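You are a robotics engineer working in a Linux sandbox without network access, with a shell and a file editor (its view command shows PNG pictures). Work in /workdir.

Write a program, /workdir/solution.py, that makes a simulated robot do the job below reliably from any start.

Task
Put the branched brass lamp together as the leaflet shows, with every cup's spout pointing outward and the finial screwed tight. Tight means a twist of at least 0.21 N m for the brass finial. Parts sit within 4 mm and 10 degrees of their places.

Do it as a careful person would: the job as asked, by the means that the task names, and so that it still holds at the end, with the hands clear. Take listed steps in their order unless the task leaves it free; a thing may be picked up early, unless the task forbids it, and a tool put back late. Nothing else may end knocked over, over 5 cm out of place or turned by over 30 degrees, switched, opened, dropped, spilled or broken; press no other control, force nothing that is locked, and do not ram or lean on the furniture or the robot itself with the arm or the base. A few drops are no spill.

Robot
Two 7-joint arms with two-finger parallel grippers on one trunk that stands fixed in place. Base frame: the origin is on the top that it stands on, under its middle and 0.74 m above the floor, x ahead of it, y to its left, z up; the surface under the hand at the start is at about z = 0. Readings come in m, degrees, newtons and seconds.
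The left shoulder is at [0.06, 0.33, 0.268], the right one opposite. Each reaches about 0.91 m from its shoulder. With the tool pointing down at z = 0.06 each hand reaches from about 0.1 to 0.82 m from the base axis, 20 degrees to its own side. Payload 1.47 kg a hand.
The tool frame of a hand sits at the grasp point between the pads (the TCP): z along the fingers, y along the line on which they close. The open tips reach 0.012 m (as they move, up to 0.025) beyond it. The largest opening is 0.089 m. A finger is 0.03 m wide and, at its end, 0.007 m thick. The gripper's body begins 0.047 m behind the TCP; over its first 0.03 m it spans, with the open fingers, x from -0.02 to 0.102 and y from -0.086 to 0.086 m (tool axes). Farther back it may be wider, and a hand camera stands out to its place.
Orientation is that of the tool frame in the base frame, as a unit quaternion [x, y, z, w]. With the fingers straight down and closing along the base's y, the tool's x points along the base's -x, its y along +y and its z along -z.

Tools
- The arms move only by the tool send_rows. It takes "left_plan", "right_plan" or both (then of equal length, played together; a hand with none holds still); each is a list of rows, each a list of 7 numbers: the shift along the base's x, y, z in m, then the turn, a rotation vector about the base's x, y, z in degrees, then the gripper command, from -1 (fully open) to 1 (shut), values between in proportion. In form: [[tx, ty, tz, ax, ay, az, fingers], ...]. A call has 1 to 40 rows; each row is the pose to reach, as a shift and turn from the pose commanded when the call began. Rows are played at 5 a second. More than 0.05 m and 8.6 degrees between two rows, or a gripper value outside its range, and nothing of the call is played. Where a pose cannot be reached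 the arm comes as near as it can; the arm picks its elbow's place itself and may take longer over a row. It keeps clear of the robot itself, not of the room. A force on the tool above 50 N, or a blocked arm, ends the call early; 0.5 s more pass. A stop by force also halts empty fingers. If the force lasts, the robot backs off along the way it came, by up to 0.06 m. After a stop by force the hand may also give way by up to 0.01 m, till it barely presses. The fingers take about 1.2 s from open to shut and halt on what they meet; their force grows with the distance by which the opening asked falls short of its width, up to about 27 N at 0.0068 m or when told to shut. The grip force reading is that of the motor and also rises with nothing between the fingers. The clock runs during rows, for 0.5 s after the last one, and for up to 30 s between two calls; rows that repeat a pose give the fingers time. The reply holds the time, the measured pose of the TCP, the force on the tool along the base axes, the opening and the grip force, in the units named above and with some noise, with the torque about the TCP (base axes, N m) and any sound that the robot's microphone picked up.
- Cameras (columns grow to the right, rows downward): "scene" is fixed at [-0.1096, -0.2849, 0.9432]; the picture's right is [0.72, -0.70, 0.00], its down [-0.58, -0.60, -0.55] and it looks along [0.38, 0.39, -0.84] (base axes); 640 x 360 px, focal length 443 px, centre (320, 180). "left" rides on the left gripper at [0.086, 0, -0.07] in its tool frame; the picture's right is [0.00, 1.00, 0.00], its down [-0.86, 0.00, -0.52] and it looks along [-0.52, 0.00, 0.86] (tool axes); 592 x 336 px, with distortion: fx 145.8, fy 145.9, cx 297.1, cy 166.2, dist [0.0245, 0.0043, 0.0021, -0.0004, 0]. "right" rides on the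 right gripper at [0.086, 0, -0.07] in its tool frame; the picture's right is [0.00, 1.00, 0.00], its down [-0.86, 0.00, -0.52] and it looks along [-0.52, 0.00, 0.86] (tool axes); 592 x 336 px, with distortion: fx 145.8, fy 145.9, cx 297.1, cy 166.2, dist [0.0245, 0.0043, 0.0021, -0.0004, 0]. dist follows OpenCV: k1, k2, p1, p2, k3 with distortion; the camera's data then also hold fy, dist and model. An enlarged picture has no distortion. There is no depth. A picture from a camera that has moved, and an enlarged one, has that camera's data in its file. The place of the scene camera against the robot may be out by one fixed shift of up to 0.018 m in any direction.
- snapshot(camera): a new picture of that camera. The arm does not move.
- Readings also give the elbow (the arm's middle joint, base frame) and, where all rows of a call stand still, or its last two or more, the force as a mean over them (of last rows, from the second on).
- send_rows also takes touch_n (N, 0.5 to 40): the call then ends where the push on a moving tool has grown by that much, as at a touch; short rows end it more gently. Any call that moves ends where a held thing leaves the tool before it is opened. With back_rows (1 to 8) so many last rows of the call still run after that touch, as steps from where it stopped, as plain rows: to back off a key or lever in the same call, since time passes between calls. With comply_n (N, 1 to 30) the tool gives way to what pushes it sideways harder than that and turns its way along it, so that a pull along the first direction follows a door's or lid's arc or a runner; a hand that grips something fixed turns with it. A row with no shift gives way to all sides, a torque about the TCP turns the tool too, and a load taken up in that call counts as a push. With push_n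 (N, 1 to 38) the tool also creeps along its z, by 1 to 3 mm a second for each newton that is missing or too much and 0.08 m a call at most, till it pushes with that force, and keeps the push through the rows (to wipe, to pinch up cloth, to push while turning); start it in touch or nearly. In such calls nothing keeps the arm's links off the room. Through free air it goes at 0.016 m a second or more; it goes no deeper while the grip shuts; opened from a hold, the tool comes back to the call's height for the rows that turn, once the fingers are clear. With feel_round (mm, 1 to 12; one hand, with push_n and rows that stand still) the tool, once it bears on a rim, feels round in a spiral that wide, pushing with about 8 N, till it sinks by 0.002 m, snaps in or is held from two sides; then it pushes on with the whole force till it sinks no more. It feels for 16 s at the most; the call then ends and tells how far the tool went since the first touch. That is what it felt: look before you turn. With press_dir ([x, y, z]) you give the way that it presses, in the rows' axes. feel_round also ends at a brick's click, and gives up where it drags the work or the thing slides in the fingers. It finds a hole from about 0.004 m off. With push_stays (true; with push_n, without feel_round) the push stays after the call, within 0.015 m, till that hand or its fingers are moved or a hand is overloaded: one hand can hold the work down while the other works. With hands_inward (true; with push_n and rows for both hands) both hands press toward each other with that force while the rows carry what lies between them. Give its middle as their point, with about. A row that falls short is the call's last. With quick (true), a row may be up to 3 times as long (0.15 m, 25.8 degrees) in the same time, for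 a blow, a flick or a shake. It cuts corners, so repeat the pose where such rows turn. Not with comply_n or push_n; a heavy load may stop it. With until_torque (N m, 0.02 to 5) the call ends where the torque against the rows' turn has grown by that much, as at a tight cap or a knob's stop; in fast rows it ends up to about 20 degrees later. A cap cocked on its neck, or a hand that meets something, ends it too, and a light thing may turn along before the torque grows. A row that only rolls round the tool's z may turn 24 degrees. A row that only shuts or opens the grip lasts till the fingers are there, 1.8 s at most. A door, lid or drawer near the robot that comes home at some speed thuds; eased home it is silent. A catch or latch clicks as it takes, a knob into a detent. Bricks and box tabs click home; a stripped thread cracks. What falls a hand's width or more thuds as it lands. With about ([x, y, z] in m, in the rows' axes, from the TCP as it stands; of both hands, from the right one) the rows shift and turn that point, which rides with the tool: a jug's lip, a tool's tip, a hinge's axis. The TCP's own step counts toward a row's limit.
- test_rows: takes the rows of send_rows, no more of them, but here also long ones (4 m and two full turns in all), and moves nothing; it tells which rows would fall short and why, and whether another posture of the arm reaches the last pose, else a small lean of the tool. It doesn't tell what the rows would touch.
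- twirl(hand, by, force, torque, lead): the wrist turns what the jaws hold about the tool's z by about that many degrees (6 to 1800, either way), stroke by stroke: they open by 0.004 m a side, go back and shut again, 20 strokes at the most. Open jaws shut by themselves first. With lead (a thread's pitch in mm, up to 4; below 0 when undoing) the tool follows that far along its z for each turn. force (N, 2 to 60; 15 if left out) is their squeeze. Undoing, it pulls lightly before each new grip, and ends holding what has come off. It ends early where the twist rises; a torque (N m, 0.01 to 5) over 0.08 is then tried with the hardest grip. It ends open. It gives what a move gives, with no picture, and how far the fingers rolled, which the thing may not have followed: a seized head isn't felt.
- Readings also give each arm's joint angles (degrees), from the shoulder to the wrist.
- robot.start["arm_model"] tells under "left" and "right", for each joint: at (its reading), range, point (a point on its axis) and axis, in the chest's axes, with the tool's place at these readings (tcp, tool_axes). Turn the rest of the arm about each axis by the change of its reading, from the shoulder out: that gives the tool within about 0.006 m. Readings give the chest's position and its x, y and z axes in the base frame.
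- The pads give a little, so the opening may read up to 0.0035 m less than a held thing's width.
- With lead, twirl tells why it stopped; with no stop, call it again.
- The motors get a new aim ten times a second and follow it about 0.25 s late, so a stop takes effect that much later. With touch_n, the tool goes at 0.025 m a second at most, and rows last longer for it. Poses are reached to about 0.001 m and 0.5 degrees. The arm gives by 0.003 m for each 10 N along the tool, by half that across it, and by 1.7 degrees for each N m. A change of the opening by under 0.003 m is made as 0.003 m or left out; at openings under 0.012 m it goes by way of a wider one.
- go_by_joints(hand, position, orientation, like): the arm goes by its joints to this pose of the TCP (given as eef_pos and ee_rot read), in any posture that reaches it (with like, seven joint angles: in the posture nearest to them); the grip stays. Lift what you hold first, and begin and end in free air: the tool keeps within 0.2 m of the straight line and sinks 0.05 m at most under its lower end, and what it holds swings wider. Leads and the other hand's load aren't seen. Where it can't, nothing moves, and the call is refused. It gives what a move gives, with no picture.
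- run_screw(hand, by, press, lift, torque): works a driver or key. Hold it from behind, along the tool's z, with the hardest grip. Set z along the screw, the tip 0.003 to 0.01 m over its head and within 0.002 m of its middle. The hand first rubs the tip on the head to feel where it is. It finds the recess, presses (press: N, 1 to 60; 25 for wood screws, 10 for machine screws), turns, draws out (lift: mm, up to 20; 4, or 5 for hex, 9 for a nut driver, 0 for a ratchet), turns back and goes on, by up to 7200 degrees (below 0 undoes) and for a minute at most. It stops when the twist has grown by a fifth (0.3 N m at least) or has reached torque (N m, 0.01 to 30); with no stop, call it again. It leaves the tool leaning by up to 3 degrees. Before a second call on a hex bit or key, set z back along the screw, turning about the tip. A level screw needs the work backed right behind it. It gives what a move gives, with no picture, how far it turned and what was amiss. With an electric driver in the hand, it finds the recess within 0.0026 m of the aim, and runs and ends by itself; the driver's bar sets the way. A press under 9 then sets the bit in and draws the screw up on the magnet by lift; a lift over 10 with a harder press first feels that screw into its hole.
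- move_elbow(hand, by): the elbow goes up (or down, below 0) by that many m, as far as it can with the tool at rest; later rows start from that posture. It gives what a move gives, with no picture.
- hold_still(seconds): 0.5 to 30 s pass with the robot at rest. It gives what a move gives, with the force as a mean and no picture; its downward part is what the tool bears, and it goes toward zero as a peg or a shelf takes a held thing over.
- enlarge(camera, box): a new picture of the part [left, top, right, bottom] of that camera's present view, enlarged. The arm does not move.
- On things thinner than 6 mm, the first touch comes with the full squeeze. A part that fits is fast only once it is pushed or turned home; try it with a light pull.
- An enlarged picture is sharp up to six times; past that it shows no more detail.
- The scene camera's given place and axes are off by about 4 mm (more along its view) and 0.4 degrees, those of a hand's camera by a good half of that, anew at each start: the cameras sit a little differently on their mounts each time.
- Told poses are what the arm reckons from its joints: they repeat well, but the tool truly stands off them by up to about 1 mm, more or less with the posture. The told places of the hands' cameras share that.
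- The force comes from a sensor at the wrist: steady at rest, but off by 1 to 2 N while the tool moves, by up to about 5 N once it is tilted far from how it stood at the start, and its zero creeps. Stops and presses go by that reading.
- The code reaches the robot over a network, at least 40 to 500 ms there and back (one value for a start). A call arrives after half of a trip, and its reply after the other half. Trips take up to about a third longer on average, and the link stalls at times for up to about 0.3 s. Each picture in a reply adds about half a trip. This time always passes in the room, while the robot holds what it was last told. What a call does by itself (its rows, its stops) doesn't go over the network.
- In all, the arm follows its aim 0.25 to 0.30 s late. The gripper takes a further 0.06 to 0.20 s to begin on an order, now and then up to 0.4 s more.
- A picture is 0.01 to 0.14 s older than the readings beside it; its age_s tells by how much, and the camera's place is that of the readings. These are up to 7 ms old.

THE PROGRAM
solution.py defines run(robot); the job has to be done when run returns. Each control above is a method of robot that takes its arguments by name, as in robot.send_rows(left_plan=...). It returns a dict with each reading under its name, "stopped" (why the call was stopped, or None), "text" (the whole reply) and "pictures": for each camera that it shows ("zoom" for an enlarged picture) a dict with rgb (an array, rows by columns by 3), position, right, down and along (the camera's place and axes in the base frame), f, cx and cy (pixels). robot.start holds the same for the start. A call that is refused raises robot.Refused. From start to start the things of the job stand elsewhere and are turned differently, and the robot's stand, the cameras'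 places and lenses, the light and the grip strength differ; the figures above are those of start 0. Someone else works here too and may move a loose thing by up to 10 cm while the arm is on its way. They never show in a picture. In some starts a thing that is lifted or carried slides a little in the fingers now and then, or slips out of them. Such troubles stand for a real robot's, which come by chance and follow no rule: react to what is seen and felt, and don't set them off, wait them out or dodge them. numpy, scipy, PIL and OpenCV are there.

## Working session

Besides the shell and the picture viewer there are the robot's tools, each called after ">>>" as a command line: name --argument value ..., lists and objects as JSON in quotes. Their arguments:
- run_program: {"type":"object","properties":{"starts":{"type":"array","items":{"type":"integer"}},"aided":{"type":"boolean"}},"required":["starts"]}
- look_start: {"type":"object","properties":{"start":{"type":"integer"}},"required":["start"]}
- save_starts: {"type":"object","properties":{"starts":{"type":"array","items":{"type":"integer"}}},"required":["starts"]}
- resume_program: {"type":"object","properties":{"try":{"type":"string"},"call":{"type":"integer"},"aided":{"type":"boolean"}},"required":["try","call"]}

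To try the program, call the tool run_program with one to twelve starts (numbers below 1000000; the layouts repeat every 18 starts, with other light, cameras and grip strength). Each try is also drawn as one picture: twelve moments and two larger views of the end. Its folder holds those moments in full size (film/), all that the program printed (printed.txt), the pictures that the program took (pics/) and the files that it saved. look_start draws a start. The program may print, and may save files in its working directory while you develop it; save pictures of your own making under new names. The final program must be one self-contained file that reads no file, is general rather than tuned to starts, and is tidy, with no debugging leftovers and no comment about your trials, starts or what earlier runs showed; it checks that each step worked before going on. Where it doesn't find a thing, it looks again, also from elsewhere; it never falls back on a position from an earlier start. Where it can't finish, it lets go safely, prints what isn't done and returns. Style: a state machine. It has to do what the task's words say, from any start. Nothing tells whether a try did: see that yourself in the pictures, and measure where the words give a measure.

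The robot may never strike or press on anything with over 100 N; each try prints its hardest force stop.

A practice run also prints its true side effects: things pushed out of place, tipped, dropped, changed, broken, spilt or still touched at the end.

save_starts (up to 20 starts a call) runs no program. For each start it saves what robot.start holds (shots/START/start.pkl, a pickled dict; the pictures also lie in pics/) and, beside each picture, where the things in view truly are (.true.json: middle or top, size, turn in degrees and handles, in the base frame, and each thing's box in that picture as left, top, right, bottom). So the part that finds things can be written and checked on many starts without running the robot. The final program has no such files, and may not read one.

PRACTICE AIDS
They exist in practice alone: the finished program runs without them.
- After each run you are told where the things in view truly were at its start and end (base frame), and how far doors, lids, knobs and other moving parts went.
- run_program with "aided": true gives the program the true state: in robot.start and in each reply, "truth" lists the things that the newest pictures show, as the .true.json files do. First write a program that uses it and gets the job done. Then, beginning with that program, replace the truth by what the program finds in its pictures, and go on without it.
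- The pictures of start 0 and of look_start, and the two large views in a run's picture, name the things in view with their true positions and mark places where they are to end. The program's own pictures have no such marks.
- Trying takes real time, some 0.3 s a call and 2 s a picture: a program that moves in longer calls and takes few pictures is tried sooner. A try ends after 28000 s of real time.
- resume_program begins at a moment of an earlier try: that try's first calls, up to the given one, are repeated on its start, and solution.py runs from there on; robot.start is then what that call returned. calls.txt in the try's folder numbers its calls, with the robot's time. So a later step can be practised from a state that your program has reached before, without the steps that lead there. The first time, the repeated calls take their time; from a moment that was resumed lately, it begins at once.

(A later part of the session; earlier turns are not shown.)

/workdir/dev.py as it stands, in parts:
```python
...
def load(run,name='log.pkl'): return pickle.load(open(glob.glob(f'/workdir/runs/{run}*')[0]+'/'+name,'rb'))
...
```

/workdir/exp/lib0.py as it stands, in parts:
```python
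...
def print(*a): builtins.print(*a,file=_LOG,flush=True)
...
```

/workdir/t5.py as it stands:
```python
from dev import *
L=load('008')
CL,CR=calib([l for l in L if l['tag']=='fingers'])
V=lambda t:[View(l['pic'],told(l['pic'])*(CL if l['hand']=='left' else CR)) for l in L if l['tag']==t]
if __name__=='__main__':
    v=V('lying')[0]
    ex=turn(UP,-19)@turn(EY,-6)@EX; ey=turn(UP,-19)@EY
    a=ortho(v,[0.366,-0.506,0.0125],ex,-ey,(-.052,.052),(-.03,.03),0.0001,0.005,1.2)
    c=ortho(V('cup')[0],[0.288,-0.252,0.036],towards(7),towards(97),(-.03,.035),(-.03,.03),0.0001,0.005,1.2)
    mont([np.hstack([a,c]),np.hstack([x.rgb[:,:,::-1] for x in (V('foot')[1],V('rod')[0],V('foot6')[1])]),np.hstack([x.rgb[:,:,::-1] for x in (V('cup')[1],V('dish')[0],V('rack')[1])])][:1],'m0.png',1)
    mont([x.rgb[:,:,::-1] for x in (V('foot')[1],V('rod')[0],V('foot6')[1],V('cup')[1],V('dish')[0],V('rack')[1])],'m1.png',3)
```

```bash
cd /workdir; cat src/40_vision.py dev.py exp/lib0.py exp/kin0.py mont.py
```

```text
# ---------------------------------------------------------------- pictures

class View:
    """An undistorted picture with the pose of its camera (x right, y down, z along)."""

    def __init__(self, picture, camera, beside=()):
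        self.rgb = np.asarray(picture['rgb'])
        self.f = float(picture['f'])
        self.centre = np.array([picture['cx'], picture['cy']], float) - 0.5
        self.camera = camera
        self.beside = list(beside)
        self.size = np.array(self.rgb.shape[1::-1])
        smooth = cv2.GaussianBlur(self.rgb.astype(np.float32), (0, 0), 0.9)
        self.tone = np.log(smooth + 14)

    def project(self, points):
        q = (np.asarray(points) - self.camera.p) @ self.camera.R
        depth = np.maximum(q[..., 2], 1e-3)
        return self.f * q[..., :2] / depth[..., None] + self.centre, depth

    def inside(self, pixels, margin=0):
        return np.all((pixels >= margin) & (pixels <= self.size - 1 - margin), axis=-1)

    def ray(self, pixels):
        q = (np.asarray(pixels, float) - self.centre) / self.f
        return unit(np.concatenate([q, np.ones_like(q[..., :1])], -1) @ self.camera.R.T)

    def on_level(self, pixels, z):
        ray = self.ray(pixels)
        return self.camera.p + ray * ((z - self.camera.p[2]) / ray[..., 2:])

    def hidden(self, points, shape, pose, slack=0.0012):
        """Which points have the shape between them and the camera."""
        pixels, depth = self.project(points)
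        corners = pose(shape.points)[shape.faces]
        front = np.einsum('ij,ij->i', shape.normals @ pose.R.T, self.camera.p - corners[:, 0]) > 0
        flat, far = self.project(corners[front])
        keep = far.min(1) > 0.002
        flat, far = flat[keep], far[keep]
        low, high = flat.min(1), flat.max(1)
        i, t = np.nonzero((pixels[:, None, 0] >= low[:, 0]) & (pixels[:, None, 0] <= high[:, 0])
                          & (pixels[:, None, 1] >= low[:, 1]) & (pixels[:, None, 1] <= high[:, 1]))
        d = flat[t] - pixels[i, None]
        e = np.roll(d, -1, axis=1)
        share = np.roll(d[..., 0] * e[..., 1] - d[..., 1] * e[..., 0], -1, axis=1)
        total = share.sum(1, keepdims=True)
        share = share / np.where(np.abs(total) < 1e-9, np.inf, total)
        covered = (share.min(1) > 1e-6) & ((share / far[t]).sum(1) * (depth[i] - slack) > 1)
        result = np.zeros(len(pixels), bool)
        result[i[covered]] = True
        return result


class Edges:
    """The edges that a shape at a pose should show in a view, and the true ones near each."""

    CHOICES = 6

    def __init__(self, view, shape, pose, reach, others=(), count=260):
        eye = pose.inv()(view.camera.p)
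        self.scale = view.f / max(view.project(pose(shape.middle))[1], 0.03)
        spacing = max(3.0 / self.scale, 12 * shape.radius / count)
        edge, share, rim = shape.outline(eye, spacing)
        ends = pose(shape.points[shape.edges[edge]])
        points = ends[:, 0] + share[:, None] * (ends[:, 1] - ends[:, 0])
        pixels, depth = view.project(points)
        along = unit(view.project(points + 1e-4 * unit(ends[:, 1] - ends[:, 0]))[0] - pixels)
        normal = np.c_[along[:, 1], -along[:, 0]]
        outward = view.project(points + 1e-4 * shape.flanks[edge].sum(1) @ pose.R.T)[0] - pixels
        normal *= np.where(np.einsum('ij,ij->i', normal, outward) < 0, -1, 1)[:, None]
        keep = np.flatnonzero(view.inside(pixels, 4) & (depth > 0.02))
        for other, place in [(shape, pose), *others, *view.beside]:
            if len(keep):
                keep = keep[~view.hidden(points[keep], other, place)]
        self.view, self.edge, self.share, self.rim = view, edge[keep], share[keep], rim[keep]
        self.points, self.pixels, self.normal = points[keep], pixels[keep], normal[keep]
        q = (self.pixels - view.centre) / view.f
        self.pull = (np.c_[self.normal, -np.einsum('ij,ij->i', self.normal, q)]
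                     @ view.camera.R.T) * (view.f / depth[keep])[:, None]
        self.offset = np.zeros((len(keep), self.CHOICES))
        self.strength = np.zeros((len(keep), self.CHOICES))
        if len(keep):
            self.search(int(np.clip(reach * self.scale, 5, 70)))

    def search(self, reach):
        steps = np.arange(-reach - 2, reach + 3)
        along = np.c_[-self.normal[:, 1], self.normal[:, 0]]
        line = self.pixels[:, None] + steps[:, None] * self.normal[:, None]
        tone = 0
        for side in (-2, 0, 2):
            at = (line + side * along[:, None]).astype(np.float32)
            tone = tone + cv2.remap(self.view.tone, at, None, cv2.INTER_LINEAR,
                                    borderMode=cv2.BORDER_REPLICATE) / 3
        slope = (tone[:, 2:] - tone[:, :-2]) / 2
        grey = slope.mean(2)
        change = np.sqrt(grey ** 2 + 3 * ((slope - grey[..., None]) ** 2).mean(2))
        before, here, after = change[:, :-2], change[:, 1:-1], change[:, 2:]
        peak = np.where((here >= before) & (here > after), np.maximum(here - 0.012, 0), 0)
        exact = steps[2:-2] + np.clip(0.5 * (before - after) / np.minimum(before - 2 * here + after, -1e-9), -1, 1)
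        best = np.argsort(-peak, axis=1)[:, :self.CHOICES]
        self.offset = np.take_along_axis(exact, best, 1)
        peak = np.take_along_axis(peak, best, 1)
        self.strength = peak / (peak + 0.035)


class Fit:
    """The result of fitting a shape: its pose, and the share of its edges that were found."""

    def __init__(self, pose, found, count, spread):
        self.pose, self.found, self.count, self.spread = pose, found, count, spread


def spread(shift, degrees, axes=np.eye(3)):
    """How far a guessed pose may be off: a matrix that takes unit noise to a shift and a turn."""
    result = np.zeros((6, 6))
    result[:3, :3] = axes * np.maximum(np.broadcast_to(shift, 3), 1e-6)
    result[3:, 3:] = axes * np.radians(np.maximum(np.broadcast_to(degrees, 3), 1e-3))
    return result


def fit(views, shape, guess, doubt, others=(), pivot=None, tries=40, rounds=3):
    """Move a shape from a guessed pose, within the doubt about it, until its edges match the views."""
    pivot = guess(shape.middle) if pivot is None else pivot
    lever = shape.radius + np.linalg.norm(pivot - guess(shape.middle))
    reach = 2.5 * (np.linalg.norm(doubt[:3], 2) + 0.5 * lever * np.linalg.norm(doubt[3:], 2))
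    rng = np.random.default_rng(1)
    state, pose = np.zeros(6), guess
    for stage in range(rounds):
        sets = [Edges(view, shape, pose, reach, others) for view in views]
        sets = [s for s in sets if len(s.points)]
        count = sum(len(s.points) for s in sets)
        if count < 12:
            return Fit(guess, 0.0, count, doubt)
        about = pivot + (doubt @ state)[:3]
        J = np.vstack([np.c_[s.pull, np.cross(s.points - about, s.pull)] for s in sets]) @ doubt
        offset = np.vstack([s.offset for s in sets])
        strength = np.vstack([s.strength for s in sets])
        widest = max(reach * max(s.scale for s in sets) / 4, 1.5)
        starts = np.zeros((tries if stage == 0 else max(tries // 4, 1), 6))
        starts[1:] = rng.normal(size=starts[1:].shape)
        if stage:
            starts[1:] *= np.minimum(1, widest / np.maximum(np.sqrt((J ** 2).mean(0)), 1e-6))
        for width in np.geomspace(min(widest, 12), 1.0, 14):
            miss = offset - (starts @ J.T)[..., None]
            weight = strength * np.exp(-0.5 * (miss / width) ** 2)
            weight /= weight.sum(2, keepdims=True) + 0.15
            trust = 0.25 / width ** 2
            normal = trust * (J.T * weight.sum(2)[:, None]) @ J + np.eye(6)
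            force = trust * (weight * miss).sum(2) @ J - (state + starts)
            starts += np.linalg.solve(normal, force[..., None])[..., 0]
        miss = offset - (starts @ J.T)[..., None]
        match = (strength * np.exp(-0.5 * (miss / 1.3) ** 2)).max(2)
        best = np.argmax(match.sum(1) - 1.0 * ((state + starts) ** 2).sum(1))
        state = state + starts[best]
        step = doubt @ state
        pose = guess.turned(Rotation.from_rotvec(step[3:]).as_matrix(), pivot).shifted(step[:3])
        reach = max(reach / 3, 0.0012)
    left = doubt @ np.linalg.cholesky(np.linalg.inv(normal[best]))
    return Fit(pose, float((match[best] > 0.2).mean()), count, left)


import glob,os,sys,time
for _f in sorted(glob.glob('/workdir/src/[0-9]*.py')): exec(compile(open(_f).read(),_f,'exec'))
import pickle
from mont import mont
np.set_printoptions(precision=4,suppress=True,linewidth=200)
def load(run,name='log.pkl'): return pickle.load(open(glob.glob(f'/workdir/runs/{run}*')[0]+'/'+name,'rb'))
def told(pic):
    return Pose(pic['position'],Rotation.from_matrix(np.array([pic['right'],pic['down'],pic['along']]).T).as_matrix())
def draw(view,items,im=None,gain=1.3,up=1,others=()):
    if im is None:
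        im=np.clip(view.rgb[:,:,::-1]*float(gain),0,255).astype(np.uint8)
        if up!=1: im=cv2.resize(im,None,fx=up,fy=up,interpolation=cv2.INTER_CUBIC)
    for shape,pose in items:
        e=Edges(view,shape,pose,0.001,others)
        ok=(e.strength*np.exp(-.5*(e.offset/1.3)**2)).max(1)>.2 if len(e.points) else []
        for p,k in zip(e.pixels,ok):
            cv2.circle(im,tuple(int(x) for x in np.round(((p+.5)*up-.5)*16)),16,(255,255,0) if k else (0,0,255),-1,cv2.LINE_AA,4)
    return im
def ortho(view,o,ex,ey,xr,yr,res=0.0001,grid=0.005,gain=1.0):
    xs=np.arange(xr[0],xr[1],res); ys=np.arange(yr[1],yr[0],-res)
    P=np.array(o)+xs[None,:,None]*np.array(ex)+ys[:,None,None]*np.array(ey)
    uv=view.project(P)[0].astype(np.float32)
    im=cv2.remap(np.clip(view.rgb[:,:,::-1]*float(gain),0,255).astype(np.uint8),uv,None,cv2.INTER_CUBIC)
    if grid:
        ov=im.copy()
        for x in np.arange(np.ceil(xr[0]/grid),xr[1]/grid)*grid:
            u=int(round((x-xr[0])/res)); cv2.line(ov,(u,0),(u,im.shape[0]),(255,255,255),1)
            for I in (im,ov): cv2.putText(I,'%d'%round(x*1e3),(u+1,12),0,.35,(0,255,255),1)
        for y in np.arange(np.ceil(yr[0]/grid),yr[1]/grid)*grid:
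            v=int(round((yr[1]-y)/res)); cv2.line(ov,(0,v),(im.shape[1],v),(255,255,255),1)
            for I in (im,ov): cv2.putText(I,'%d'%round(y*1e3),(1,v-2),0,.35,(0,255,255),1)
        im=cv2.addWeighted(im,.7,ov,.3,0)
    return im
def toolpose(l,h=None):
    h=h or l['hand']; return Pose(l['r'][h+'_eef_pos'],Rotation.from_quat(l['r'][h+'_ee_rot']).as_matrix())
from scipy.optimize import least_squares
def shapefit(make,v0,obs,prior=1.0,rounds=3,free=None,reach=0.0015):
    """obs: list of (views, pose, doubt or None, key); fits shape parameters and poses."""
    v=np.array(v0,float); v0=v.copy(); poses=[o[1] for o in obs]
    for rd in range(rounds):
        rows=[]
        for i,(views,_,D,key) in enumerate(obs):
            sh=make(v,key); shs=[make(v+0.05*np.eye(len(v))[j],key) for j in range(len(v))]
            if D is not None and rd==0: poses[i]=fit(views,sh,poses[i],D).pose
            for w in views:
                e=Edges(w,sh,poses[i],reach,count=500)
                if not len(e.points): continue
                def pts(s):
                    en=poses[i](s.points[sh.edges[e.edge]]); return en[:,0]+e.share[:,None]*(en[:,1]-en[:,0])
                Js=np.array([((pts(s)-e.points)*e.pull).sum(1)/0.05 for s in shs]).T
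                Jp=np.zeros((len(Js),6*len(obs)))
                if D is not None: Jp[:,6*i:6*i+6]=np.c_[e.pull,np.cross(e.points-poses[i](sh.middle),e.pull)]@D
                rows.append((np.c_[Js*prior,Jp],e.offset,e.strength))
        J=np.vstack([r[0] for r in rows]); off=np.vstack([r[1] for r in rows]); st=np.vstack([r[2] for r in rows])**2
        x=np.zeros(J.shape[1]); x0=np.r_[(v-v0)/prior,np.zeros(6*len(obs))]
        for wd in np.geomspace(4 if rd==0 else 2,1.2,15):
            miss=off-(J@x)[:,None]; W=st*np.exp(-.5*(miss/wd)**2); W/=W.sum(1,keepdims=True)+.1
            x+=np.linalg.solve(.25/wd**2*(J.T*W.sum(1))@J+np.eye(len(x)),.25/wd**2*(W*miss).sum(1)@J-(x+x0))
        for i,(views,_,D,key) in enumerate(obs):
            if D is not None:
                s=D@x[len(v)+6*i:len(v)+6*i+6]; poses[i]=poses[i].turned(Rotation.from_rotvec(s[3:]).as_matrix(),poses[i](make(v,key).middle)).shifted(s[:3])
        v=v+x[:len(v)]*prior
    print('rms',np.sqrt((W*miss**2).sum()/W.sum()),'inl',(W.sum(1)>.3).mean())
    return v,poses
def calib(ls):
    o=[]
    for l in ls:
        v=View(l['pic'],MOUNT); f=fit([v],fingers(l['r'][l['hand']+'_width']),Pose(),spread([.003,.003,.005],[.1,.1,.2],MOUNT.R),tries=100)
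        C=MOUNT.inv()*f.pose.inv()*MOUNT; print('calib',l['hand'],l['tag'],C.p*1e3,Rotation.from_matrix(C.R).as_rotvec(degrees=True),round(f.found,2),f.count); o.append(C)
    return o
import numpy as np, json, cv2, pickle, time
from scipy.spatial.transform import Rotation as Rot
np.set_printoptions(precision=4,suppress=True,linewidth=200)
def Rz(a): return Rot.from_euler('z',a,degrees=True).as_matrix()
def Ry(a): return Rot.from_euler('y',a,degrees=True).as_matrix()
def Rx(a): return Rot.from_euler('x',a,degrees=True).as_matrix()
def tool(az,tilt=0,roll=0):
    # az: direction of camera side; tilt>0: body leans to camera side (camera goes down)
    return Rz(az)@Rx(roll)@Ry(tilt)@np.diag([1.,-1,-1])
CAM=np.array([0.086,0,-0.07])
class Bot:
    def __init__(s,robot):
        s.robot=robot; s.r=dict(robot.start); s.g={'left':-1.,'right':-1.}; s.log=[]
    def upd(s,r):
        s.r.update(r); return r
    def pose(s,h): return np.array(s.r[h+'_eef_pos']),Rot.from_quat(s.r[h+'_ee_rot']).as_matrix()
    def send(s,h,rows,**k):
        return s.upd(s.robot.send_rows(**{h+'_plan':[[float(x) for x in r] for r in rows]},**k))
    def move(s,h,p=None,R=None,g=None,step=0.04,spin=0,**k):
        p0,R0=s.pose(h)
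        p=p0 if p is None else np.array(p,float); R=R0 if R is None else R
        if g is not None: s.g[h]=g
        rv=Rot.from_matrix(Rz(-spin)@R@R0.T).as_rotvec()
        n=int(max(1,np.ceil(np.linalg.norm(p-p0)/step),np.ceil((np.degrees(np.linalg.norm(rv))+abs(spin))/8.2)))
        poses=[(p0+(p-p0)*t,Rz(spin*t)@Rot.from_rotvec(rv*t).as_matrix()@R0) for t in np.arange(1,n+1)/n]
        pa,Ra=p0,R0
        for i in range(0,n,40):
            ch=poses[i:i+40]
            r=s.send(h,[[*(q-pa),*Rot.from_matrix(Q@Ra.T).as_rotvec(degrees=True),s.g[h]] for q,Q in ch],**k)
            pa,Ra=ch[-1]
            if r['stopped']: print('stopped:',r['stopped']); break
        p1,R1=s.pose(h)
        e=np.linalg.norm(p1-p); a=np.degrees(Rot.from_matrix(R1@R.T).magnitude())
        if e>0.002 or a>1: print('  short',h,(p1-p),round(a,1),s.r[h+'_joint angles'])
        return r
    def goto(s,h,p,R,like=None):
        k={} if like is None else {'like':like}
        return s.upd(s.robot.go_by_joints(hand=h,position=[float(x) for x in p],orientation=[float(x) for x in Rot.from_matrix(R).as_quat()],**k))
    def grip(s,h,g,n=1):
        s.g[h]=g; return s.send(h,[[0,0,0,0,0,0,g]]*n)
    def width(s,h,w): return s.grip(h,1-2*w/0.089)
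    def zoom(s,h,pt,z=6,tag=''):
        if h=='scene':
            c=s.robot.start['pictures']['scene'] if 'scene' in s.robot.start['pictures'] else s.scene
            d=np.array(pt)-c['position']; W,H=640,360
            u=c['cx']+c['f']*d@c['right']/(d@c['along']); v=c['cy']+c['f']*d@c['down']/(d@c['along'])
        else:
            p,R=s.pose(h); d=R.T@(np.array(pt)-p)-CAM; W,H=592,336
            zz=d@[-.518,0,.855]; u=297+146*d[1]/zz; v=166+146*(d@[-.855,0,-.518])/zz
        w,hh=W/z,H/z
        u=np.clip(u,w/2,W-w/2); v=np.clip(v,hh/2,H-hh/2)
        r=s.robot.enlarge(camera=h,box=[float(u-w/2),float(v-hh/2),float(u+w/2),float(v+hh/2)])
        pic=r['pictures']['zoom']
        s.log.append(dict(pic=pic,hand=h,tag=tag,pose=s.pose(h) if h!='scene' else None,r={k:v for k,v in s.r.items() if k not in('pictures','arm_model')},truth=r.get('truth')))
        return pic
    def snap(s,h,tag=''):
        r=s.robot.snapshot(camera=h); pic=r['pictures'][h]
        if h=='scene': s.scene=pic
        s.log.append(dict(pic=pic,hand=h,tag=tag,pose=s.pose(h) if h!='scene' else None,r={k:v for k,v in s.r.items() if k not in('pictures','arm_model')},truth=r.get('truth')))
        return pic
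    def save(s): pickle.dump(s.log,open('log.pkl','wb'))
    def cam_at(s,h,cpos,az,tilt=0,**k):
        R=tool(az,tilt); return s.move(h,np.array(cpos)-R@CAM,R,**k)
    def say(s,h,t=''):
        r=s.r; print(t,'t',r['time'],r[h+'_eef_pos'],'F',r[h+'_ft_force'],'M',r[h+'_moment'],'w',r[h+'_width'],r[h+'_grip_force'],r['stopped'])
def truth(r,name): return [t for t in r['truth'] if name in t['name']]
import builtins
_LOG=open('log.txt','w')
def print(*a): builtins.print(*a,file=_LOG,flush=True)
def reach(w): return float(np.interp(w,[0,.015,.03,.045,.06,.075,.089],[.0246,.0251,.0248,.0234,.021,.0171,.0122]))
class Kin:
    def __init__(s,start,h):
        m=start['arm_model'][h]
        s.at=np.array(m['at']); s.lim=np.array(m['range']); s.pt=np.array(m['point'])+start['chest position']
        s.ax=np.array(m['axis']); s.ax/=np.linalg.norm(s.ax,axis=1)[:,None]
        s.tcp=np.array(m['tcp'])+start['chest position']; s.R=Rot.from_matrix(np.array(m['tool_axes']).T).as_matrix()
    def fk(s,q):
        Rs=Rot.from_rotvec(s.ax*np.radians(np.array(q)-s.at)[:,None]).as_matrix()
        R=np.eye(3); t=np.zeros(3); P=[];A=[]
        for i in range(7):
            P.append(R@s.pt[i]+t); A.append(R@s.ax[i])
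            t=t+R@(s.pt[i]-Rs[i]@s.pt[i]); R=R@Rs[i]
        return R@s.tcp+t,R@s.R,np.array(P),np.array(A)
    def ik(s,p,R,q0,nom=None,it=60):
        q=np.array(q0,float); W=np.array([1,1,1,.3,1,.3,0.])
        for k in range(it):
            p1,R1,P,A=s.fk(q)
            e=np.r_[p-p1,0.3*Rot.from_matrix(R@R1.T).as_rotvec()]
            J=np.vstack([np.cross(A,p1-P).T,0.3*A.T])
            Jp=J.T@np.linalg.inv(J@J.T+1e-5*np.eye(6))
            dq=Jp@e
            if nom is not None and k<it-5: dq+=0.3*(np.eye(7)-Jp@J)@(W*np.radians(nom-q))
            dq*=min(1,0.3/max(1e-9,np.abs(dq).max()))
            q=q+np.degrees(dq); q[6]=(q[6]+180)%360-180; q[:6]=np.clip(q[:6],s.lim[:6,0],s.lim[:6,1])
        return q,np.linalg.norm(e)
NOM=np.array([0,-20,0,120,0,80,0.])
def jgo(b,h,p,R):
    k=Kin(b.robot.start if 'arm_model' in b.robot.start else b.r,h)
    nom=NOM.copy(); az=np.degrees(np.arctan2(p[1]-k.pt[0][1],p[0]-k.pt[0][0])); nom[0]=az*k.ax[0][2]
    q,e=k.ik(np.array(p),R,nom,nom)
    t=b.r['time']
    try: b.goto(h,p,R,[float(x) for x in q])
    except b.robot.Refused as ex: print('refused',ex); return False
    print('jgo',np.round(q),round(e,4),'->',np.round(b.r[h+'_joint angles']),'dt %.1f'%(b.r['time']-t),'err',(b.pose(h)[0]-p)*1e3,'fk',(k.fk(b.r[h+'_joint angles'])[0]-b.pose(h)[0])*1e3)
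    return True
import cv2,numpy as np,sys
def mont(files,out,cols=2,scale=1):
    ims=[cv2.imread(f) if isinstance(f,str) else f for f in files]
    h=max(i.shape[0] for i in ims); w=max(i.shape[1] for i in ims)
    ims=[cv2.copyMakeBorder(i,0,h-i.shape[0],0,w-i.shape[1],cv2.BORDER_CONSTANT) for i in ims]
    while len(ims)%cols: ims.append(np.zeros_like(ims[0]))
    m=np.vstack([np.hstack(ims[i:i+cols]) for i in range(0,len(ims),cols)])
    if scale!=1: m=cv2.resize(m,None,fx=scale,fy=scale,interpolation=cv2.INTER_AREA if scale<1 else cv2.INTER_CUBIC)
    cv2.imwrite(out,m)
if __name__=='__main__':
    mont(sys.argv[4:],sys.argv[1],int(sys.argv[2]),float(sys.argv[3]))
```

```bash
cd /workdir; cat t6.py; cat exp/e5.py; ls start0 start0/pics shots/0 shots/0/pics; python3 -c "
import pickle
s=pickle.load(open('shots/0/start.pkl','rb'))
for k,v in s.items():
    if k not in ('pictures',): print(k, v if k!='text' else v[:1500])
"
```

```text
from t5 import *
def sweep(path,half,wide,bevel=0.6):
    path=np.array(path,float); d=unit(np.diff(path,axis=0)); t=unit(np.vstack([d[:1],d[:-1]+d[1:],d[-1:]]))
    sec=[(half,wide-bevel),(half-bevel,wide),(bevel-half,wide),(-half,wide-bevel)]; sec+=[(a,-b) for a,b in sec[::-1]]
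    return loft([[(x-a*tz,b,z+a*tx) for a,b in sec] for (x,z),(tx,tz) in zip(path,t)])
P0=np.array([(-40.6,-3.3),(-40.2,4),(-39.4,8.5),(-37.9,11.5),(-35.2,14),(-27,17.6),(-23.2,18.2),(-19.2,17.7),(-15.5,15.8),(-12.5,12.5),(-5.5,1),(-3,-2.9),(0.5,-6.1),(4,-7.75),(24,-11.9),(27,-12),(30,-10.8),(32.5,-8),(33.8,-4),(34.7,5)])+[41,7.3]
d=unit(np.diff(P0,axis=0)); t=unit(np.vstack([d[:1],d[:-1]+d[1:],d[-1:]])); N=np.c_[-t[:,1],t[:,0]]
def make(v,k=None):
    half,wide,px,py,pl,c0,c1,cy,ch,sx,sr,st,sc,sb,srb,si=v[:16]
    return Shape([sweep(P0+N*v[16:,None],half,wide),sweep([(0,-pl),(0,.5)],px,py,.5),box((c0,c1),(-cy,cy),(0,ch)),
       lathe([(srb,sb),(sr,sc),(sr,st),(si,st),(si,st-14)],32,(sx,0))],crease=60)
v0=np.r_[3.9,3.6,3.75,3.75,15,-4.6,7.4,5.5,4.7,76,11.5,31,17,11.5,6,9,np.zeros(20)]
mid=np.array([41.5,0,8])*MM
def place(c,R): return Pose(np.array(c)-R@mid,R)
obs=[(V('lying'),place([0.366,-0.506,0.009],turn(UP,-19)@turn(EY,-6)@turn(EX,90)),spread(.002,3),0),
     (V('upright'),place([0.51,-0.408,0.018],turn(UP,-141)@turn(EY,7)),spread(.002,2),0)]
v,poses=shapefit(make,v0,obs,rounds=4)
print(dict(zip('half,wide,px,py,pl,c0,c1,cy,ch,sx,sr,st,sc,sb,srb,si'.split(','),np.round(v[:16],2).tolist())))
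print([tuple(p) for p in np.round(P0+N*v[16:,None],1).tolist()])
for p in poses: print(p(mid),p.yaw,p.tilt,p.R[:,0],p(make(v).points)[:,2].min())
fv=V('foot')[1]; F=np.array([0.328,-0.012,0]); ex=unit(np.cross(UP,fv.camera.p-F))
mont([draw(w,[(make(v),p)]) for ws,p in ((V('lying')[:3],poses[0]),(V('upright')[:3],poses[1])) for w in ws],'m0.png',3)
cv2.imwrite('m1.png',ortho(fv,F,ex,UP,(-.08,.08),(-.01,.05),0.0001,0.005,1.3))
def run(robot):
    t0=time.time()
    b=Bot(robot); h='left'
    T=lambda n:np.array(truth(robot.start,n)[0]['centre'])
    for h in ('left','right'):
        sg=1 if h=='left' else -1
        b.move(h,[0.36,sg*0.33,0.33]); jgo(b,h,[0.3,sg*0.2,0.3],tool(180))
        p,R=b.pose(h); b.zoom(h,p+R@[0.015,0,0.01],3.5,'fingers')
        b.move(h,[0.36,sg*0.33,0.33])
    h='left'; H=T('hub')+[0,0,.01]
    jgo(b,h,H+[0,0,0.25],tool(250)); b.move(h,H+[0,0,0.05])
    tot=np.zeros(3)
    for d in [(0,0,0),(.3,0,0),(.3,0,0),(.3,0,0),(-.3,0,0),(-.3,0,0),(-.3,0,0),(0,.3,0),(0,.3,0),(0,.3,0),(0,-.3,0),(0,-.3,0),(0,-.3,0),(0,0,-10),(0,0,10),(0,0,-10),(2,0,0),(-2,0,0),(0,2,0),(0,-2,0),(0,0,-5),(0,0,15)]:
        tot+=d
        r=b.send(h,[[*np.array(d)*1e-3,0,0,0,-1]]); p1=r[h+'_eef_pos']
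        b.upd(robot.hold_still(seconds=0.5))
        b.zoom(h,H,6,'step'); b.log[-1].update(tot=tot.copy(),p1=p1)
    F=T('foot')*[1,1,0]
    b.move(h,H+[0,0,0.3])
    for az,d,z,tl in ((130,0.2,0.06,50),(130,0.2,0.2,45),(200,0.18,0.07,50),(200,0.1,0.3,0)):
        R=tool(az,tl); c=F+Rz(az)@[d,0,z]
        jgo(b,h,(c-R@CAM)*[1,1,0]+[0,0,0.33],R)
        if az==130 and z<.1: continue
        b.move(h,c-R@CAM); b.zoom(h,F+[0,0,.02],3,'foot'); b.zoom(h,F+[0,0,.225],6,'rod');b.zoom(h,F+[0,0,.03],6,'foot6')
        b.move(h,(c-R@CAM)*[1,1,0]+[0,0,0.33])
    b.move(h,[0.3,0.4,0.35]); h='right'
    A=np.array([0.366,-0.506,0.009])
    jgo(b,h,A+[0,0,.3],tool(71))
    for dx,dy in((0,0),(.07,0),(0,.07),(0,-.07),(-0.05,0)):
        b.cam_at(h,A+Rz(71)@[dx,dy,.14],71); b.zoom(h,A,4.5,'lying')
    A=np.array([0.51,-0.408,0.018])
    b.move(h,A+[0,0,.3]); jgo(b,h,A+[0,0,.3],tool(309,30))
    for dx,dy,z in((.15,0,.07),(.12,.06,.1),(.12,-.06,.1),(0.0,0,.16)):
        b.cam_at(h,A+Rz(309)@[dx,dy,z],309,30 if dx else 0); b.zoom(h,A,4.5,'upright')
    A=np.array([0.288,-0.252,0.02])
    b.move(h,A+[0,0,.3]); jgo(b,h,A+[0,0,.3],tool(97))
    for dx,dy,z in((0,0,.14),(.1,0,.12),(.08,.08,.12),(.08,-.08,.12)):
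        b.cam_at(h,A+Rz(97)@[dx,dy,z],97); b.zoom(h,A,6,'cup')
    A=T('dish')
    for dx,dy,z in((0,0,.16),(.1,0,.15)):
        b.cam_at(h,A+Rz(97)@[dx,dy,z],97); b.zoom(h,A,3,'dish')
    A=np.array([0.292,-0.39,0.02])
    for dx,dy,z in((0,0,.2),(.12,0,.15),(0,0.12,.15)):
        b.cam_at(h,A+Rz(97)@[dx,dy,z],97); b.zoom(h,A,3,'rack')
    b.save(); print('real',time.time()-t0)
shots/0:
pics
start.pkl

shots/0/pics:
000_left.json
000_left.png
000_left.true.json
000_right.json
000_right.png
000_right.true.json
000_scene.json
000_scene.png
000_scene.true.json

start0:
pics

start0/pics:
000_left.json
000_left.png
000_right.json
000_right.png
000_scene.json
000_scene.png
stopped None
text time: 0.0
left_eef_pos: [0.4445, 0.3325, 0.285]
left_ee_rot: [-0.001, 1.0, 0.0, 0.0]
left_ft_force: [0.0, 0.0, 0.0]
left_moment: [0.0, 0.0, 0.0]
left_width: 0.0887
left_grip_force: 0.1
left_joint angles: [64.4, -33.1, -51.8, 124.5, -25.9, 78.7, -156.9]
left_elbow: [0.0402, 0.467, 0.5308]
right_eef_pos: [0.5142, 0.0124, 0.2476]
right_ee_rot: [0.0, 1.0, 0.0, 0.0]
right_ft_force: [0.0, 0.0, 0.0]
right_moment: [0.0, 0.0, 0.0]
right_width: 0.0887
right_grip_force: 0.0
right_joint angles: [21.0, 19.5, 19.3, 89.7, -6.7, 71.9, -138.6]
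right_elbow: [0.1891, -0.2619, 0.5282]
chest position: [-0.0, 0.0, 0.268]
chest axes: [[1.0, 0.0004, 0.0], [-0.0004, 1.0, 0.0], [0.0, 0.0, 1.0]]
time 0.0
left_eef_pos [0.4445, 0.3325, 0.285]
left_ee_rot [-0.001, 1.0, 0.0, 0.0]
left_ft_force [0.0, 0.0, 0.0]
left_moment [0.0, 0.0, 0.0]
left_width 0.0887
left_grip_force 0.1
left_joint angles [64.4, -33.1, -51.8, 124.5, -25.9, 78.7, -156.9]
left_elbow [0.0402, 0.467, 0.5308]
right_eef_pos [0.5142, 0.0124, 0.2476]
right_ee_rot [0.0, 1.0, 0.0, 0.0]
right_ft_force [0.0, 0.0, 0.0]
right_moment [0.0, 0.0, 0.0]
right_width 0.0887
right_grip_force 0.0
right_joint angles [21.0, 19.5, 19.3, 89.7, -6.7, 71.9, -138.6]
right_elbow [0.1891, -0.2619, 0.5282]
chest position [-0.0, 0.0, 0.268]
chest axes [[1.0, 0.0004, 0.0], [-0.0004, 1.0, 0.0], [0.0, 0.0, 1.0]]
arm_model {'left': {'at': [64.37, -33.06, -51.81, 124.54, -25.93, 78.66, -156.93], 'range': [[-175.0, 175.0], [-116.0, 118.0], [-175.0, 175.0], [-3.0, 181.0], [-175.0, 175.0], [-95.0, 178.0], [-175.0, 175.0]], 'point': [[0.06, 0.33, 0.0], [0.06, 0.33, 0.0], [-0.0091, 0.4741, 0.2456], [0.0398, 0.4674, 0.2633], [0.3747, 0.3618, 0.264], [0.3747, 0.3618, 0.264], [0.4446, 0.3321, 0.167]], 'axis': [[0.0, 0.0, -1.0], [0.9016, 0.4325, 0.0], [0.2359, -0.4918, -0.8381], [0.2725, 0.8613, -0.4287], [-0.9021, 0.3837, 0.1973], [0.3913, 0.9202, -0.0001], [0.0008, -0.0002, 1.0]], 'slides': [False, False, False, False, False, False, False], 'tcp': [0.4445, 0.3321, 0.0172], 'tool_axes': [[-1.0, -0.0005, 0.0008], [-0.0005, 1.0, 0.0002], [-0.0008, 0.0002, -1.0]]}, 'right': {'at': [21.05, 19.49, 19.26, 89.74, -6.69, 71.88, -138.64], 'range': [[-175.0, 175.0], [-116.0, 118.0], [-175.0, 175.0], [-3.0, 181.0], [-175.0, 175.0], [-95.0, 178.0], [-175.0, 175.0]], 'point': [[0.06, -0.33, 0.0], [0.06, -0.33, 0.0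], [0.1512, -0.2949, 0.2762], [0.1886, -0.2619, 0.2597], [0.4569, -0.0378, 0.2264], [0.4569, -0.0378, 0.2264], [0.514, 0.0124, 0.1294]], 'axis': [[0.0, 0.0, 1.0], [-0.3591, 0.9333, 0.0], [0.3114, 0.1198, 0.9427], [-0.6293, 0.7694, 0.1101], [0.7135, 0.628, -0.3108], [-0.6609, 0.7505, -0.0007], [0.0006, -0.0004, -1.0]], 'slides': [False, False, False, False, False, False, False], 'tcp': [0.5141, 0.0123, -0.0204], 'tool_axes': [[-1.0, -0.0001, -0.0006], [-0.0001, 1.0, -0.0004], [0.0006, -0.0004, -1.0]]}}
```

View /workdir/start0/pics/000_scene.png

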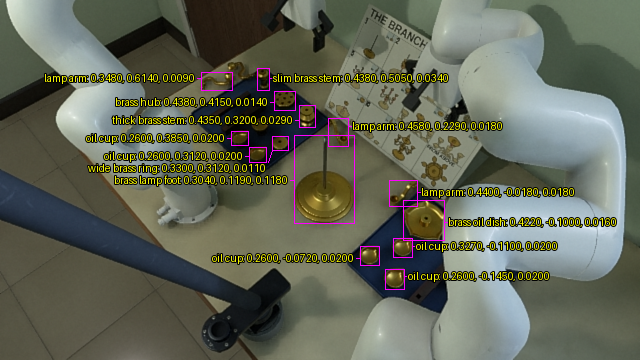

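```bash
cd /workdir; python3 - <<'E'
import json,glob
for s in range(18):
    d={}
    for f in glob.glob(f'shots/{s}/pics/*.true.json'):
        j=json.load(open(f))
        L=j if isinstance(j,list) else j.get('things',j)
        for t in L:
            d[(t['name'],tuple(t['centre']))]=t
    if s==0: print(list(d.values())[:2])
    o=[]
    for (n,c),t in sorted(d.items()):
        if 'arm' in n: o.append('A(%.2f,%.2f,%.3f|%s)'%(*c,','.join('%d'%x for x in (t.get('turn') or t.get('rpy') or t.get('turn_deg')))))
        elif 'foot' in n: o.append('F(%.2f,%.2f)'%c[:2])
    print(s,' '.join(o))
E
```

```text
[{'name': 'brass lamp foot', 'centre': [0.304, 0.119, 0.118], 'size': [0.148, 0.148, 0.236], 'yaw': -111.0, 'tilt': 0, 'foot_top_z': [0.0, 0.236], 'box': [-20, -29, 224, 87]}, {'name': 'thick brass stem', 'centre': [0.435, 0.32, 0.029], 'size': [0.042, 0.04, 0.05], 'yaw': -90.0, 'tilt': 0, 'foot_top_z': [0.004, 0.054], 'box': [282, 108, 301, 129]}]Traceback (most recent call last):
  File "<stdin>", line 12, in <module>
TypeError: 'NoneType' object is not iterable
```

```bash
cd /workdir; ls runs/008_start3 runs/008_start3/pics | head -30; cat runs/008_start3/log.txt; cat shots/0/pics/000_scene.true.json | head -50
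```

```text
runs/008_start3:
calls.txt
film
film.png
log.pkl
log.txt
pics
printed.txt
solution.py

runs/008_start3/pics:
000_left.json
000_left.png
000_right.json
000_right.png
000_scene.json
000_scene.png
003_zoom.json
003_zoom.png
009_zoom.json
009_zoom.png
017_zoom.json
017_zoom.png
020_zoom.json
020_zoom.png
024_zoom.json
024_zoom.png
027_zoom.json
027_zoom.png
031_zoom.json
jgo [  28.  -41.    0.  140.    0.   81. -152.] 0.0 -> [  30.  -41.   -1.  140.   -1.   81. -151.] dt 2.3 err [0.4 0.7 0.6] fk [-0.2362  0.0669 -0.2775]
jgo [  28.  -41.   -0.  140.    0.   81. -152.] 0.0 -> [  30.  -41.   -1.  140.   -1.   81. -151.] dt 4.4 err [-0.6  0.   0.1] fk [0.0498 0.6149 0.5428]
jgo [ 11. -17.  -0. 127.  -0.  70. -99.] 0.0 -> [ 13. -17.  -2. 127.  -1.  70. -98.] dt 3.1 err [-0.5  0.   0.5] fk [-0.5048  0.3136 -0.6809]
jgo [  52.  -66.    2.  169.   -2.   26. -176.] 0.0 -> [  52.  -66.    2.  169.   -2.   26. -175.] dt 2.5 err [-0.3439 -0.0845  0.5   ] fk [ 0.187   0.1924 -0.2466]
jgo [  52.  -62.    1.  165.   -2.   32. -176.] 0.0 -> [  52.  -62.    1.  165.   -2.   32. -175.] dt 1.1 err [-0.2475 -0.1076  0.1   ] fk [ 0.1333  0.5019 -0.5476]
jgo [ 70.  -8.  15. 119. -46.  87. -65.] 0.0 -> [ 68.  -8.  17. 119. -46.  87. -65.] dt 2.8 err [-0.4905  0.6167  0.2   ] fk [ 0.0189  0.4828 -0.3216]
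jgo [  54.   -9.   -0.  110.   -0.   79. -106.] 0.0 -> [  54.   -9.   -0.  110.    0.   79. -106.] dt 1.8 err [-0.0443 -0.3117  0.3   ] fk [-0.0559  0.3165  0.1593]
jgo [ -30.  -25.   -0.  127.    0.   77. -101.] 0.0 -> [ -31.  -24.    1.  127.    1.   77. -101.] dt 2.3 err [-0.1 -0.6 -0.4] fk [-0.0902  0.4235 -0.1641]
jgo [-18.  17.  -2.  80.  17. 108.  33.] 0.0 -> [-17.  18.  -2.  80.  17. 108.  33.] dt 4.0 err [ 0.4 -0.3 -0.3] fk [-0.2319  0.6714  0.0833]
jgo [ 19. -47.  -0. 140.   0.  87. -78.] 0.0 -> [ 20. -48.  -1. 140.  -0.  88. -78.] dt 3.6 err [ 0.  -0.2  0.4] fk [-0.0101 -0.0293  0.25  ]
real 87.45058917999268
{"time_s": 0.0, "things": [{"name": "brass lamp foot", "centre": [0.304, 0.119, 0.118], "size": [0.148, 0.148, 0.236], "yaw": -111.0, "tilt": 0, "foot_top_z": [0.0, 0.236], "box": [294, 135, 354, 223]}, {"name": "thick brass stem", "centre": [0.435, 0.32, 0.029], "size": [0.042, 0.04, 0.05], "yaw": -90.0, "tilt": 0, "foot_top_z": [0.004, 0.054], "box": [299, 105, 315, 127]}, {"name": "brass hub", "centre": [0.438, 0.415, 0.014], "size": [0.058, 0.058, 0.02], "yaw": -90.0, "tilt": 0, "foot_top_z": [0.004, 0.024], "box": [274, 91, 295, 110]}, {"name": "slim brass stem", "centre": [0.438, 0.505, 0.034], "size": [0.032, 0.03, 0.06], "yaw": -90.0, "tilt": 0, "foot_top_z": [0.004, 0.064], "box": [257, 68, 269, 90]}, {"name": "wide brass ring", "centre": [0.33, 0.312, 0.011], "size": [0.042, 0.04, 0.014], "yaw": -90.0, "tilt": 0, "foot_top_z": [0.004, 0.018], "box": [272, 136, 288, 150]}, {"name": "brass oil dish", "centre": [0.422, -0.1, 0.016], "size": [0.1, 0.105, 0.024], "yaw": -90.0, "tilt": 0, "foot_top_z": [0.004, 0.028], "box": [403, 200, 444, 240]}, {"name": "small brass bead", "centre": [0.438, -0.205, 0.012], "size": [0.029, 0.028, 0.016], "yaw": -90.0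, "tilt": 0, "foot_top_z": [0.004, 0.02]}, {"name": "oil cup", "centre": [0.26, -0.145, 0.02], "size": [0.05, 0.042, 0.032], "yaw": 0.0, "tilt": 0, "foot_top_z": [0.004, 0.036], "box": [385, 269, 404, 289]}, {"name": "lamp arm", "centre": [0.44, -0.018, 0.018], "size": [0.092, 0.024, 0.046], "yaw": 178.0, "tilt": 7, "foot_top_z": [-0.01, 0.047], "box": [389, 180, 417, 206]}, {"name": "oil cup", "centre": [0.26, -0.072, 0.02], "size": [0.05, 0.042, 0.032], "yaw": 0.0, "tilt": 0, "foot_top_z": [0.004, 0.036], "box": [360, 246, 379, 265]}, {"name": "lamp arm", "centre": [0.337, -0.279, 0.035], "size": [0.092, 0.024, 0.046], "yaw": 84.0, "tilt": 2, "foot_top_z": [0.01, 0.059]}, {"name": "oil cup", "centre": [0.327, -0.11, 0.02], "size": [0.05, 0.042, 0.032], "yaw": 0.0, "tilt": 0, "foot_top_z": [0.004, 0.036], "box": [393, 238, 412, 257]}, {"name": "lamp arm", "centre": [0.458, 0.229, 0.018], "size": [0.092, 0.024, 0.046], "yaw": -109.0, "tilt": 7, "foot_top_z": [-0.01, 0.047], "box": [328, 118, 348, 146]}, {"name": "oil cup", "centre": [0.26, 0.385, 0.02], "size": [0.05, 0.042, 0.032], "yaw": 0.0, "tilt": 0, "foot_top_z": [0.004, 0.036], "box": [231, 131, 248, 145]}, {"name": "lamp arm", "centre": [0.348, 0.614, 0.009], "size": [0.092, 0.024, 0.046], "yaw": -39.0, "tilt": 90, "foot_top_z": [-0.007, 0.025], "box": [201, 72, 232, 90]}, {"name": "oil cup", "centre": [0.26, 0.312, 0.02], "size": [0.05, 0.042, 0.032], "yaw": 0.0, "tilt": 0, "foot_top_z": [0.004, 0.036], "box": [249, 147, 266, 162]}]}
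```

```bash
cd /workdir; python3 - <<'E'
import json,glob
for s in range(18):
    d={}
    for f in glob.glob(f'shots/{s}/pics/*.true.json'):
        for t in json.load(open(f))['things']:
            d[(t['name'],tuple(t['centre']))]=t
    o=[]
    for (n,c),t in sorted(d.items()):
        if 'arm' in n: o.append('A(%.2f,%.2f,%.3f|%d,%d)'%(*c,t['yaw'],t['tilt']))
        elif 'foot' in n: o.append('F(%.2f,%.2f)'%c[:2])
        elif 'hub' in n: o.append('H(%.2f,%.2f)'%c[:2])
        elif 'dish' in n: o.append('D(%.2f,%.2f)'%c[:2])
    print(s,' '.join(o))
E
python3 mont.py m0.png 3 0.8 $(for s in 1 2 4 6 8 9 10 13 16; do echo shots/$s/pics/000_scene.png; done)
```

```text
0 H(0.44,0.41) F(0.30,0.12) D(0.42,-0.10) A(0.34,-0.28,0.035|84,2) A(0.35,0.61,0.009|-39,90) A(0.44,-0.02,0.018|178,7) A(0.46,0.23,0.018|-109,7)
1 H(0.44,0.21) F(0.29,-0.07) D(0.40,-0.29) A(0.23,0.36,0.027|-112,5) A(0.27,-0.52,0.021|149,7) A(0.38,-0.56,0.018|-125,7) A(0.53,-0.43,0.018|147,7) A(0.53,0.29,0.018|151,7)
2 H(0.44,0.36) F(0.31,0.11) D(0.42,-0.15) A(0.19,0.49,0.019|-174,11) A(0.24,-0.34,0.014|-25,63) A(0.30,-0.04,0.018|-22,7) A(0.36,0.42,0.026|59,15) A(0.37,-0.34,0.022|-127,7)
3 H(0.44,0.25) F(0.33,-0.01) D(0.38,-0.23) A(0.19,0.36,0.019|-166,11) A(0.29,-0.39,0.034|-83,0) A(0.37,-0.51,0.009|-19,90) A(0.51,0.43,0.018|-165,7) A(0.51,-0.41,0.018|-141,7)
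4 H(0.38,0.30) F(0.31,0.02) D(0.36,-0.17) A(0.17,-0.31,0.032|-67,6) A(0.22,0.39,0.034|84,0) A(0.25,-0.31,0.034|-93,0) A(0.36,0.40,0.013|63,90) A(0.43,-0.41,0.018|14,7)
5 H(0.43,0.36) F(0.31,0.04) D(0.42,-0.15) A(0.25,-0.30,0.025|58,71) A(0.28,0.51,0.018|2,7) A(0.42,0.55,0.018|-53,7) A(0.44,-0.01,0.018|-92,7) A(0.54,-0.28,0.018|128,7)
6 H(0.39,0.31) F(0.28,0.01) D(0.37,-0.20) A(0.13,-0.19,0.018|-95,7) A(0.17,0.47,0.018|11,7) A(0.21,-0.43,0.022|-47,19) A(0.47,0.45,0.018|-106,7) A(0.48,-0.37,0.018|-79,7)
7 H(0.44,0.36) F(0.36,0.09) D(0.40,-0.12) A(0.18,0.45,0.018|-131,7) A(0.27,-0.28,0.034|-81,0) A(0.27,0.47,0.035|-93,2) A(0.32,-0.28,0.034|-81,0) A(0.52,-0.22,0.009|-100,90)
8 H(0.44,0.36) F(0.36,0.07) D(0.43,-0.14) A(0.26,-0.36,0.021|117,3) A(0.28,0.48,0.018|68,61) A(0.33,-0.30,0.025|105,10) A(0.51,0.45,0.018|107,7) A(0.54,-0.33,0.018|-34,7)
9 H(0.44,0.34) F(0.33,0.07) D(0.43,-0.14) A(0.20,0.47,0.019|161,11) A(0.20,-0.25,0.018|-95,7) A(0.27,0.42,0.034|87,0) A(0.29,-0.36,0.028|-167,1) A(0.40,-0.41,0.018|13,7)
10 H(0.39,0.41) F(0.25,0.14) D(0.36,-0.06) A(0.26,-0.21,0.034|-86,0) A(0.26,0.47,0.034|93,0) A(0.41,0.06,0.018|89,7) A(0.46,-0.15,0.018|-93,7)
11 H(0.43,0.34) F(0.36,0.05) D(0.41,-0.13) A(0.18,0.45,0.019|169,11) A(0.28,-0.29,0.016|168,68) A(0.28,-0.37,0.018|1,94) A(0.38,0.53,0.018|-132,7) A(0.44,-0.36,0.022|-164,19)
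12 H(0.43,0.35) F(0.34,0.06) D(0.42,-0.15) A(0.17,-0.27,0.009|-16,90) A(0.26,-0.34,0.030|75,10) A(0.29,0.51,0.011|64,71) A(0.32,-0.30,0.034|-90,0) A(0.41,0.52,0.019|122,11)
13 H(0.39,0.32) F(0.26,0.04) D(0.37,-0.20) A(0.21,-0.44,0.019|-41,11) A(0.25,0.39,0.025|-107,9) A(0.28,-0.39,0.027|-90,0) A(0.30,-0.10,0.018|-165,7) A(0.34,0.16,0.018|-165,7)
14 H(0.39,0.32) F(0.27,-0.00) D(0.37,-0.18) A(0.14,-0.43,0.009|-4,90) A(0.27,0.39,0.034|90,0) A(0.34,-0.44,0.019|-104,11) A(0.37,0.14,0.018|-7,7) A(0.46,-0.38,0.018|-65,7)
15 H(0.44,0.32) F(0.32,0.04) D(0.42,-0.19) A(0.18,0.22,0.018|75,7) A(0.23,0.45,0.014|-32,71) A(0.24,-0.32,0.024|106,9) A(0.40,-0.42,0.019|-165,11) A(0.49,-0.36,0.018|123,7)
16 H(0.45,0.35) F(0.35,0.09) D(0.42,-0.15) A(0.19,-0.27,0.019|-161,11) A(0.21,0.29,0.018|-70,7) A(0.27,-0.30,0.034|-90,0) A(0.31,0.50,0.022|14,19) A(0.38,-0.42,0.018|139,7)
17 H(0.40,0.31) F(0.29,0.01) D(0.38,-0.17) A(0.09,-0.21,0.018|-2,7) A(0.35,0.49,0.018|-141,7) A(0.39,-0.38,0.017|168,90) A(0.47,-0.27,0.019|-25,11) A(0.47,0.36,0.018|75,7)
```

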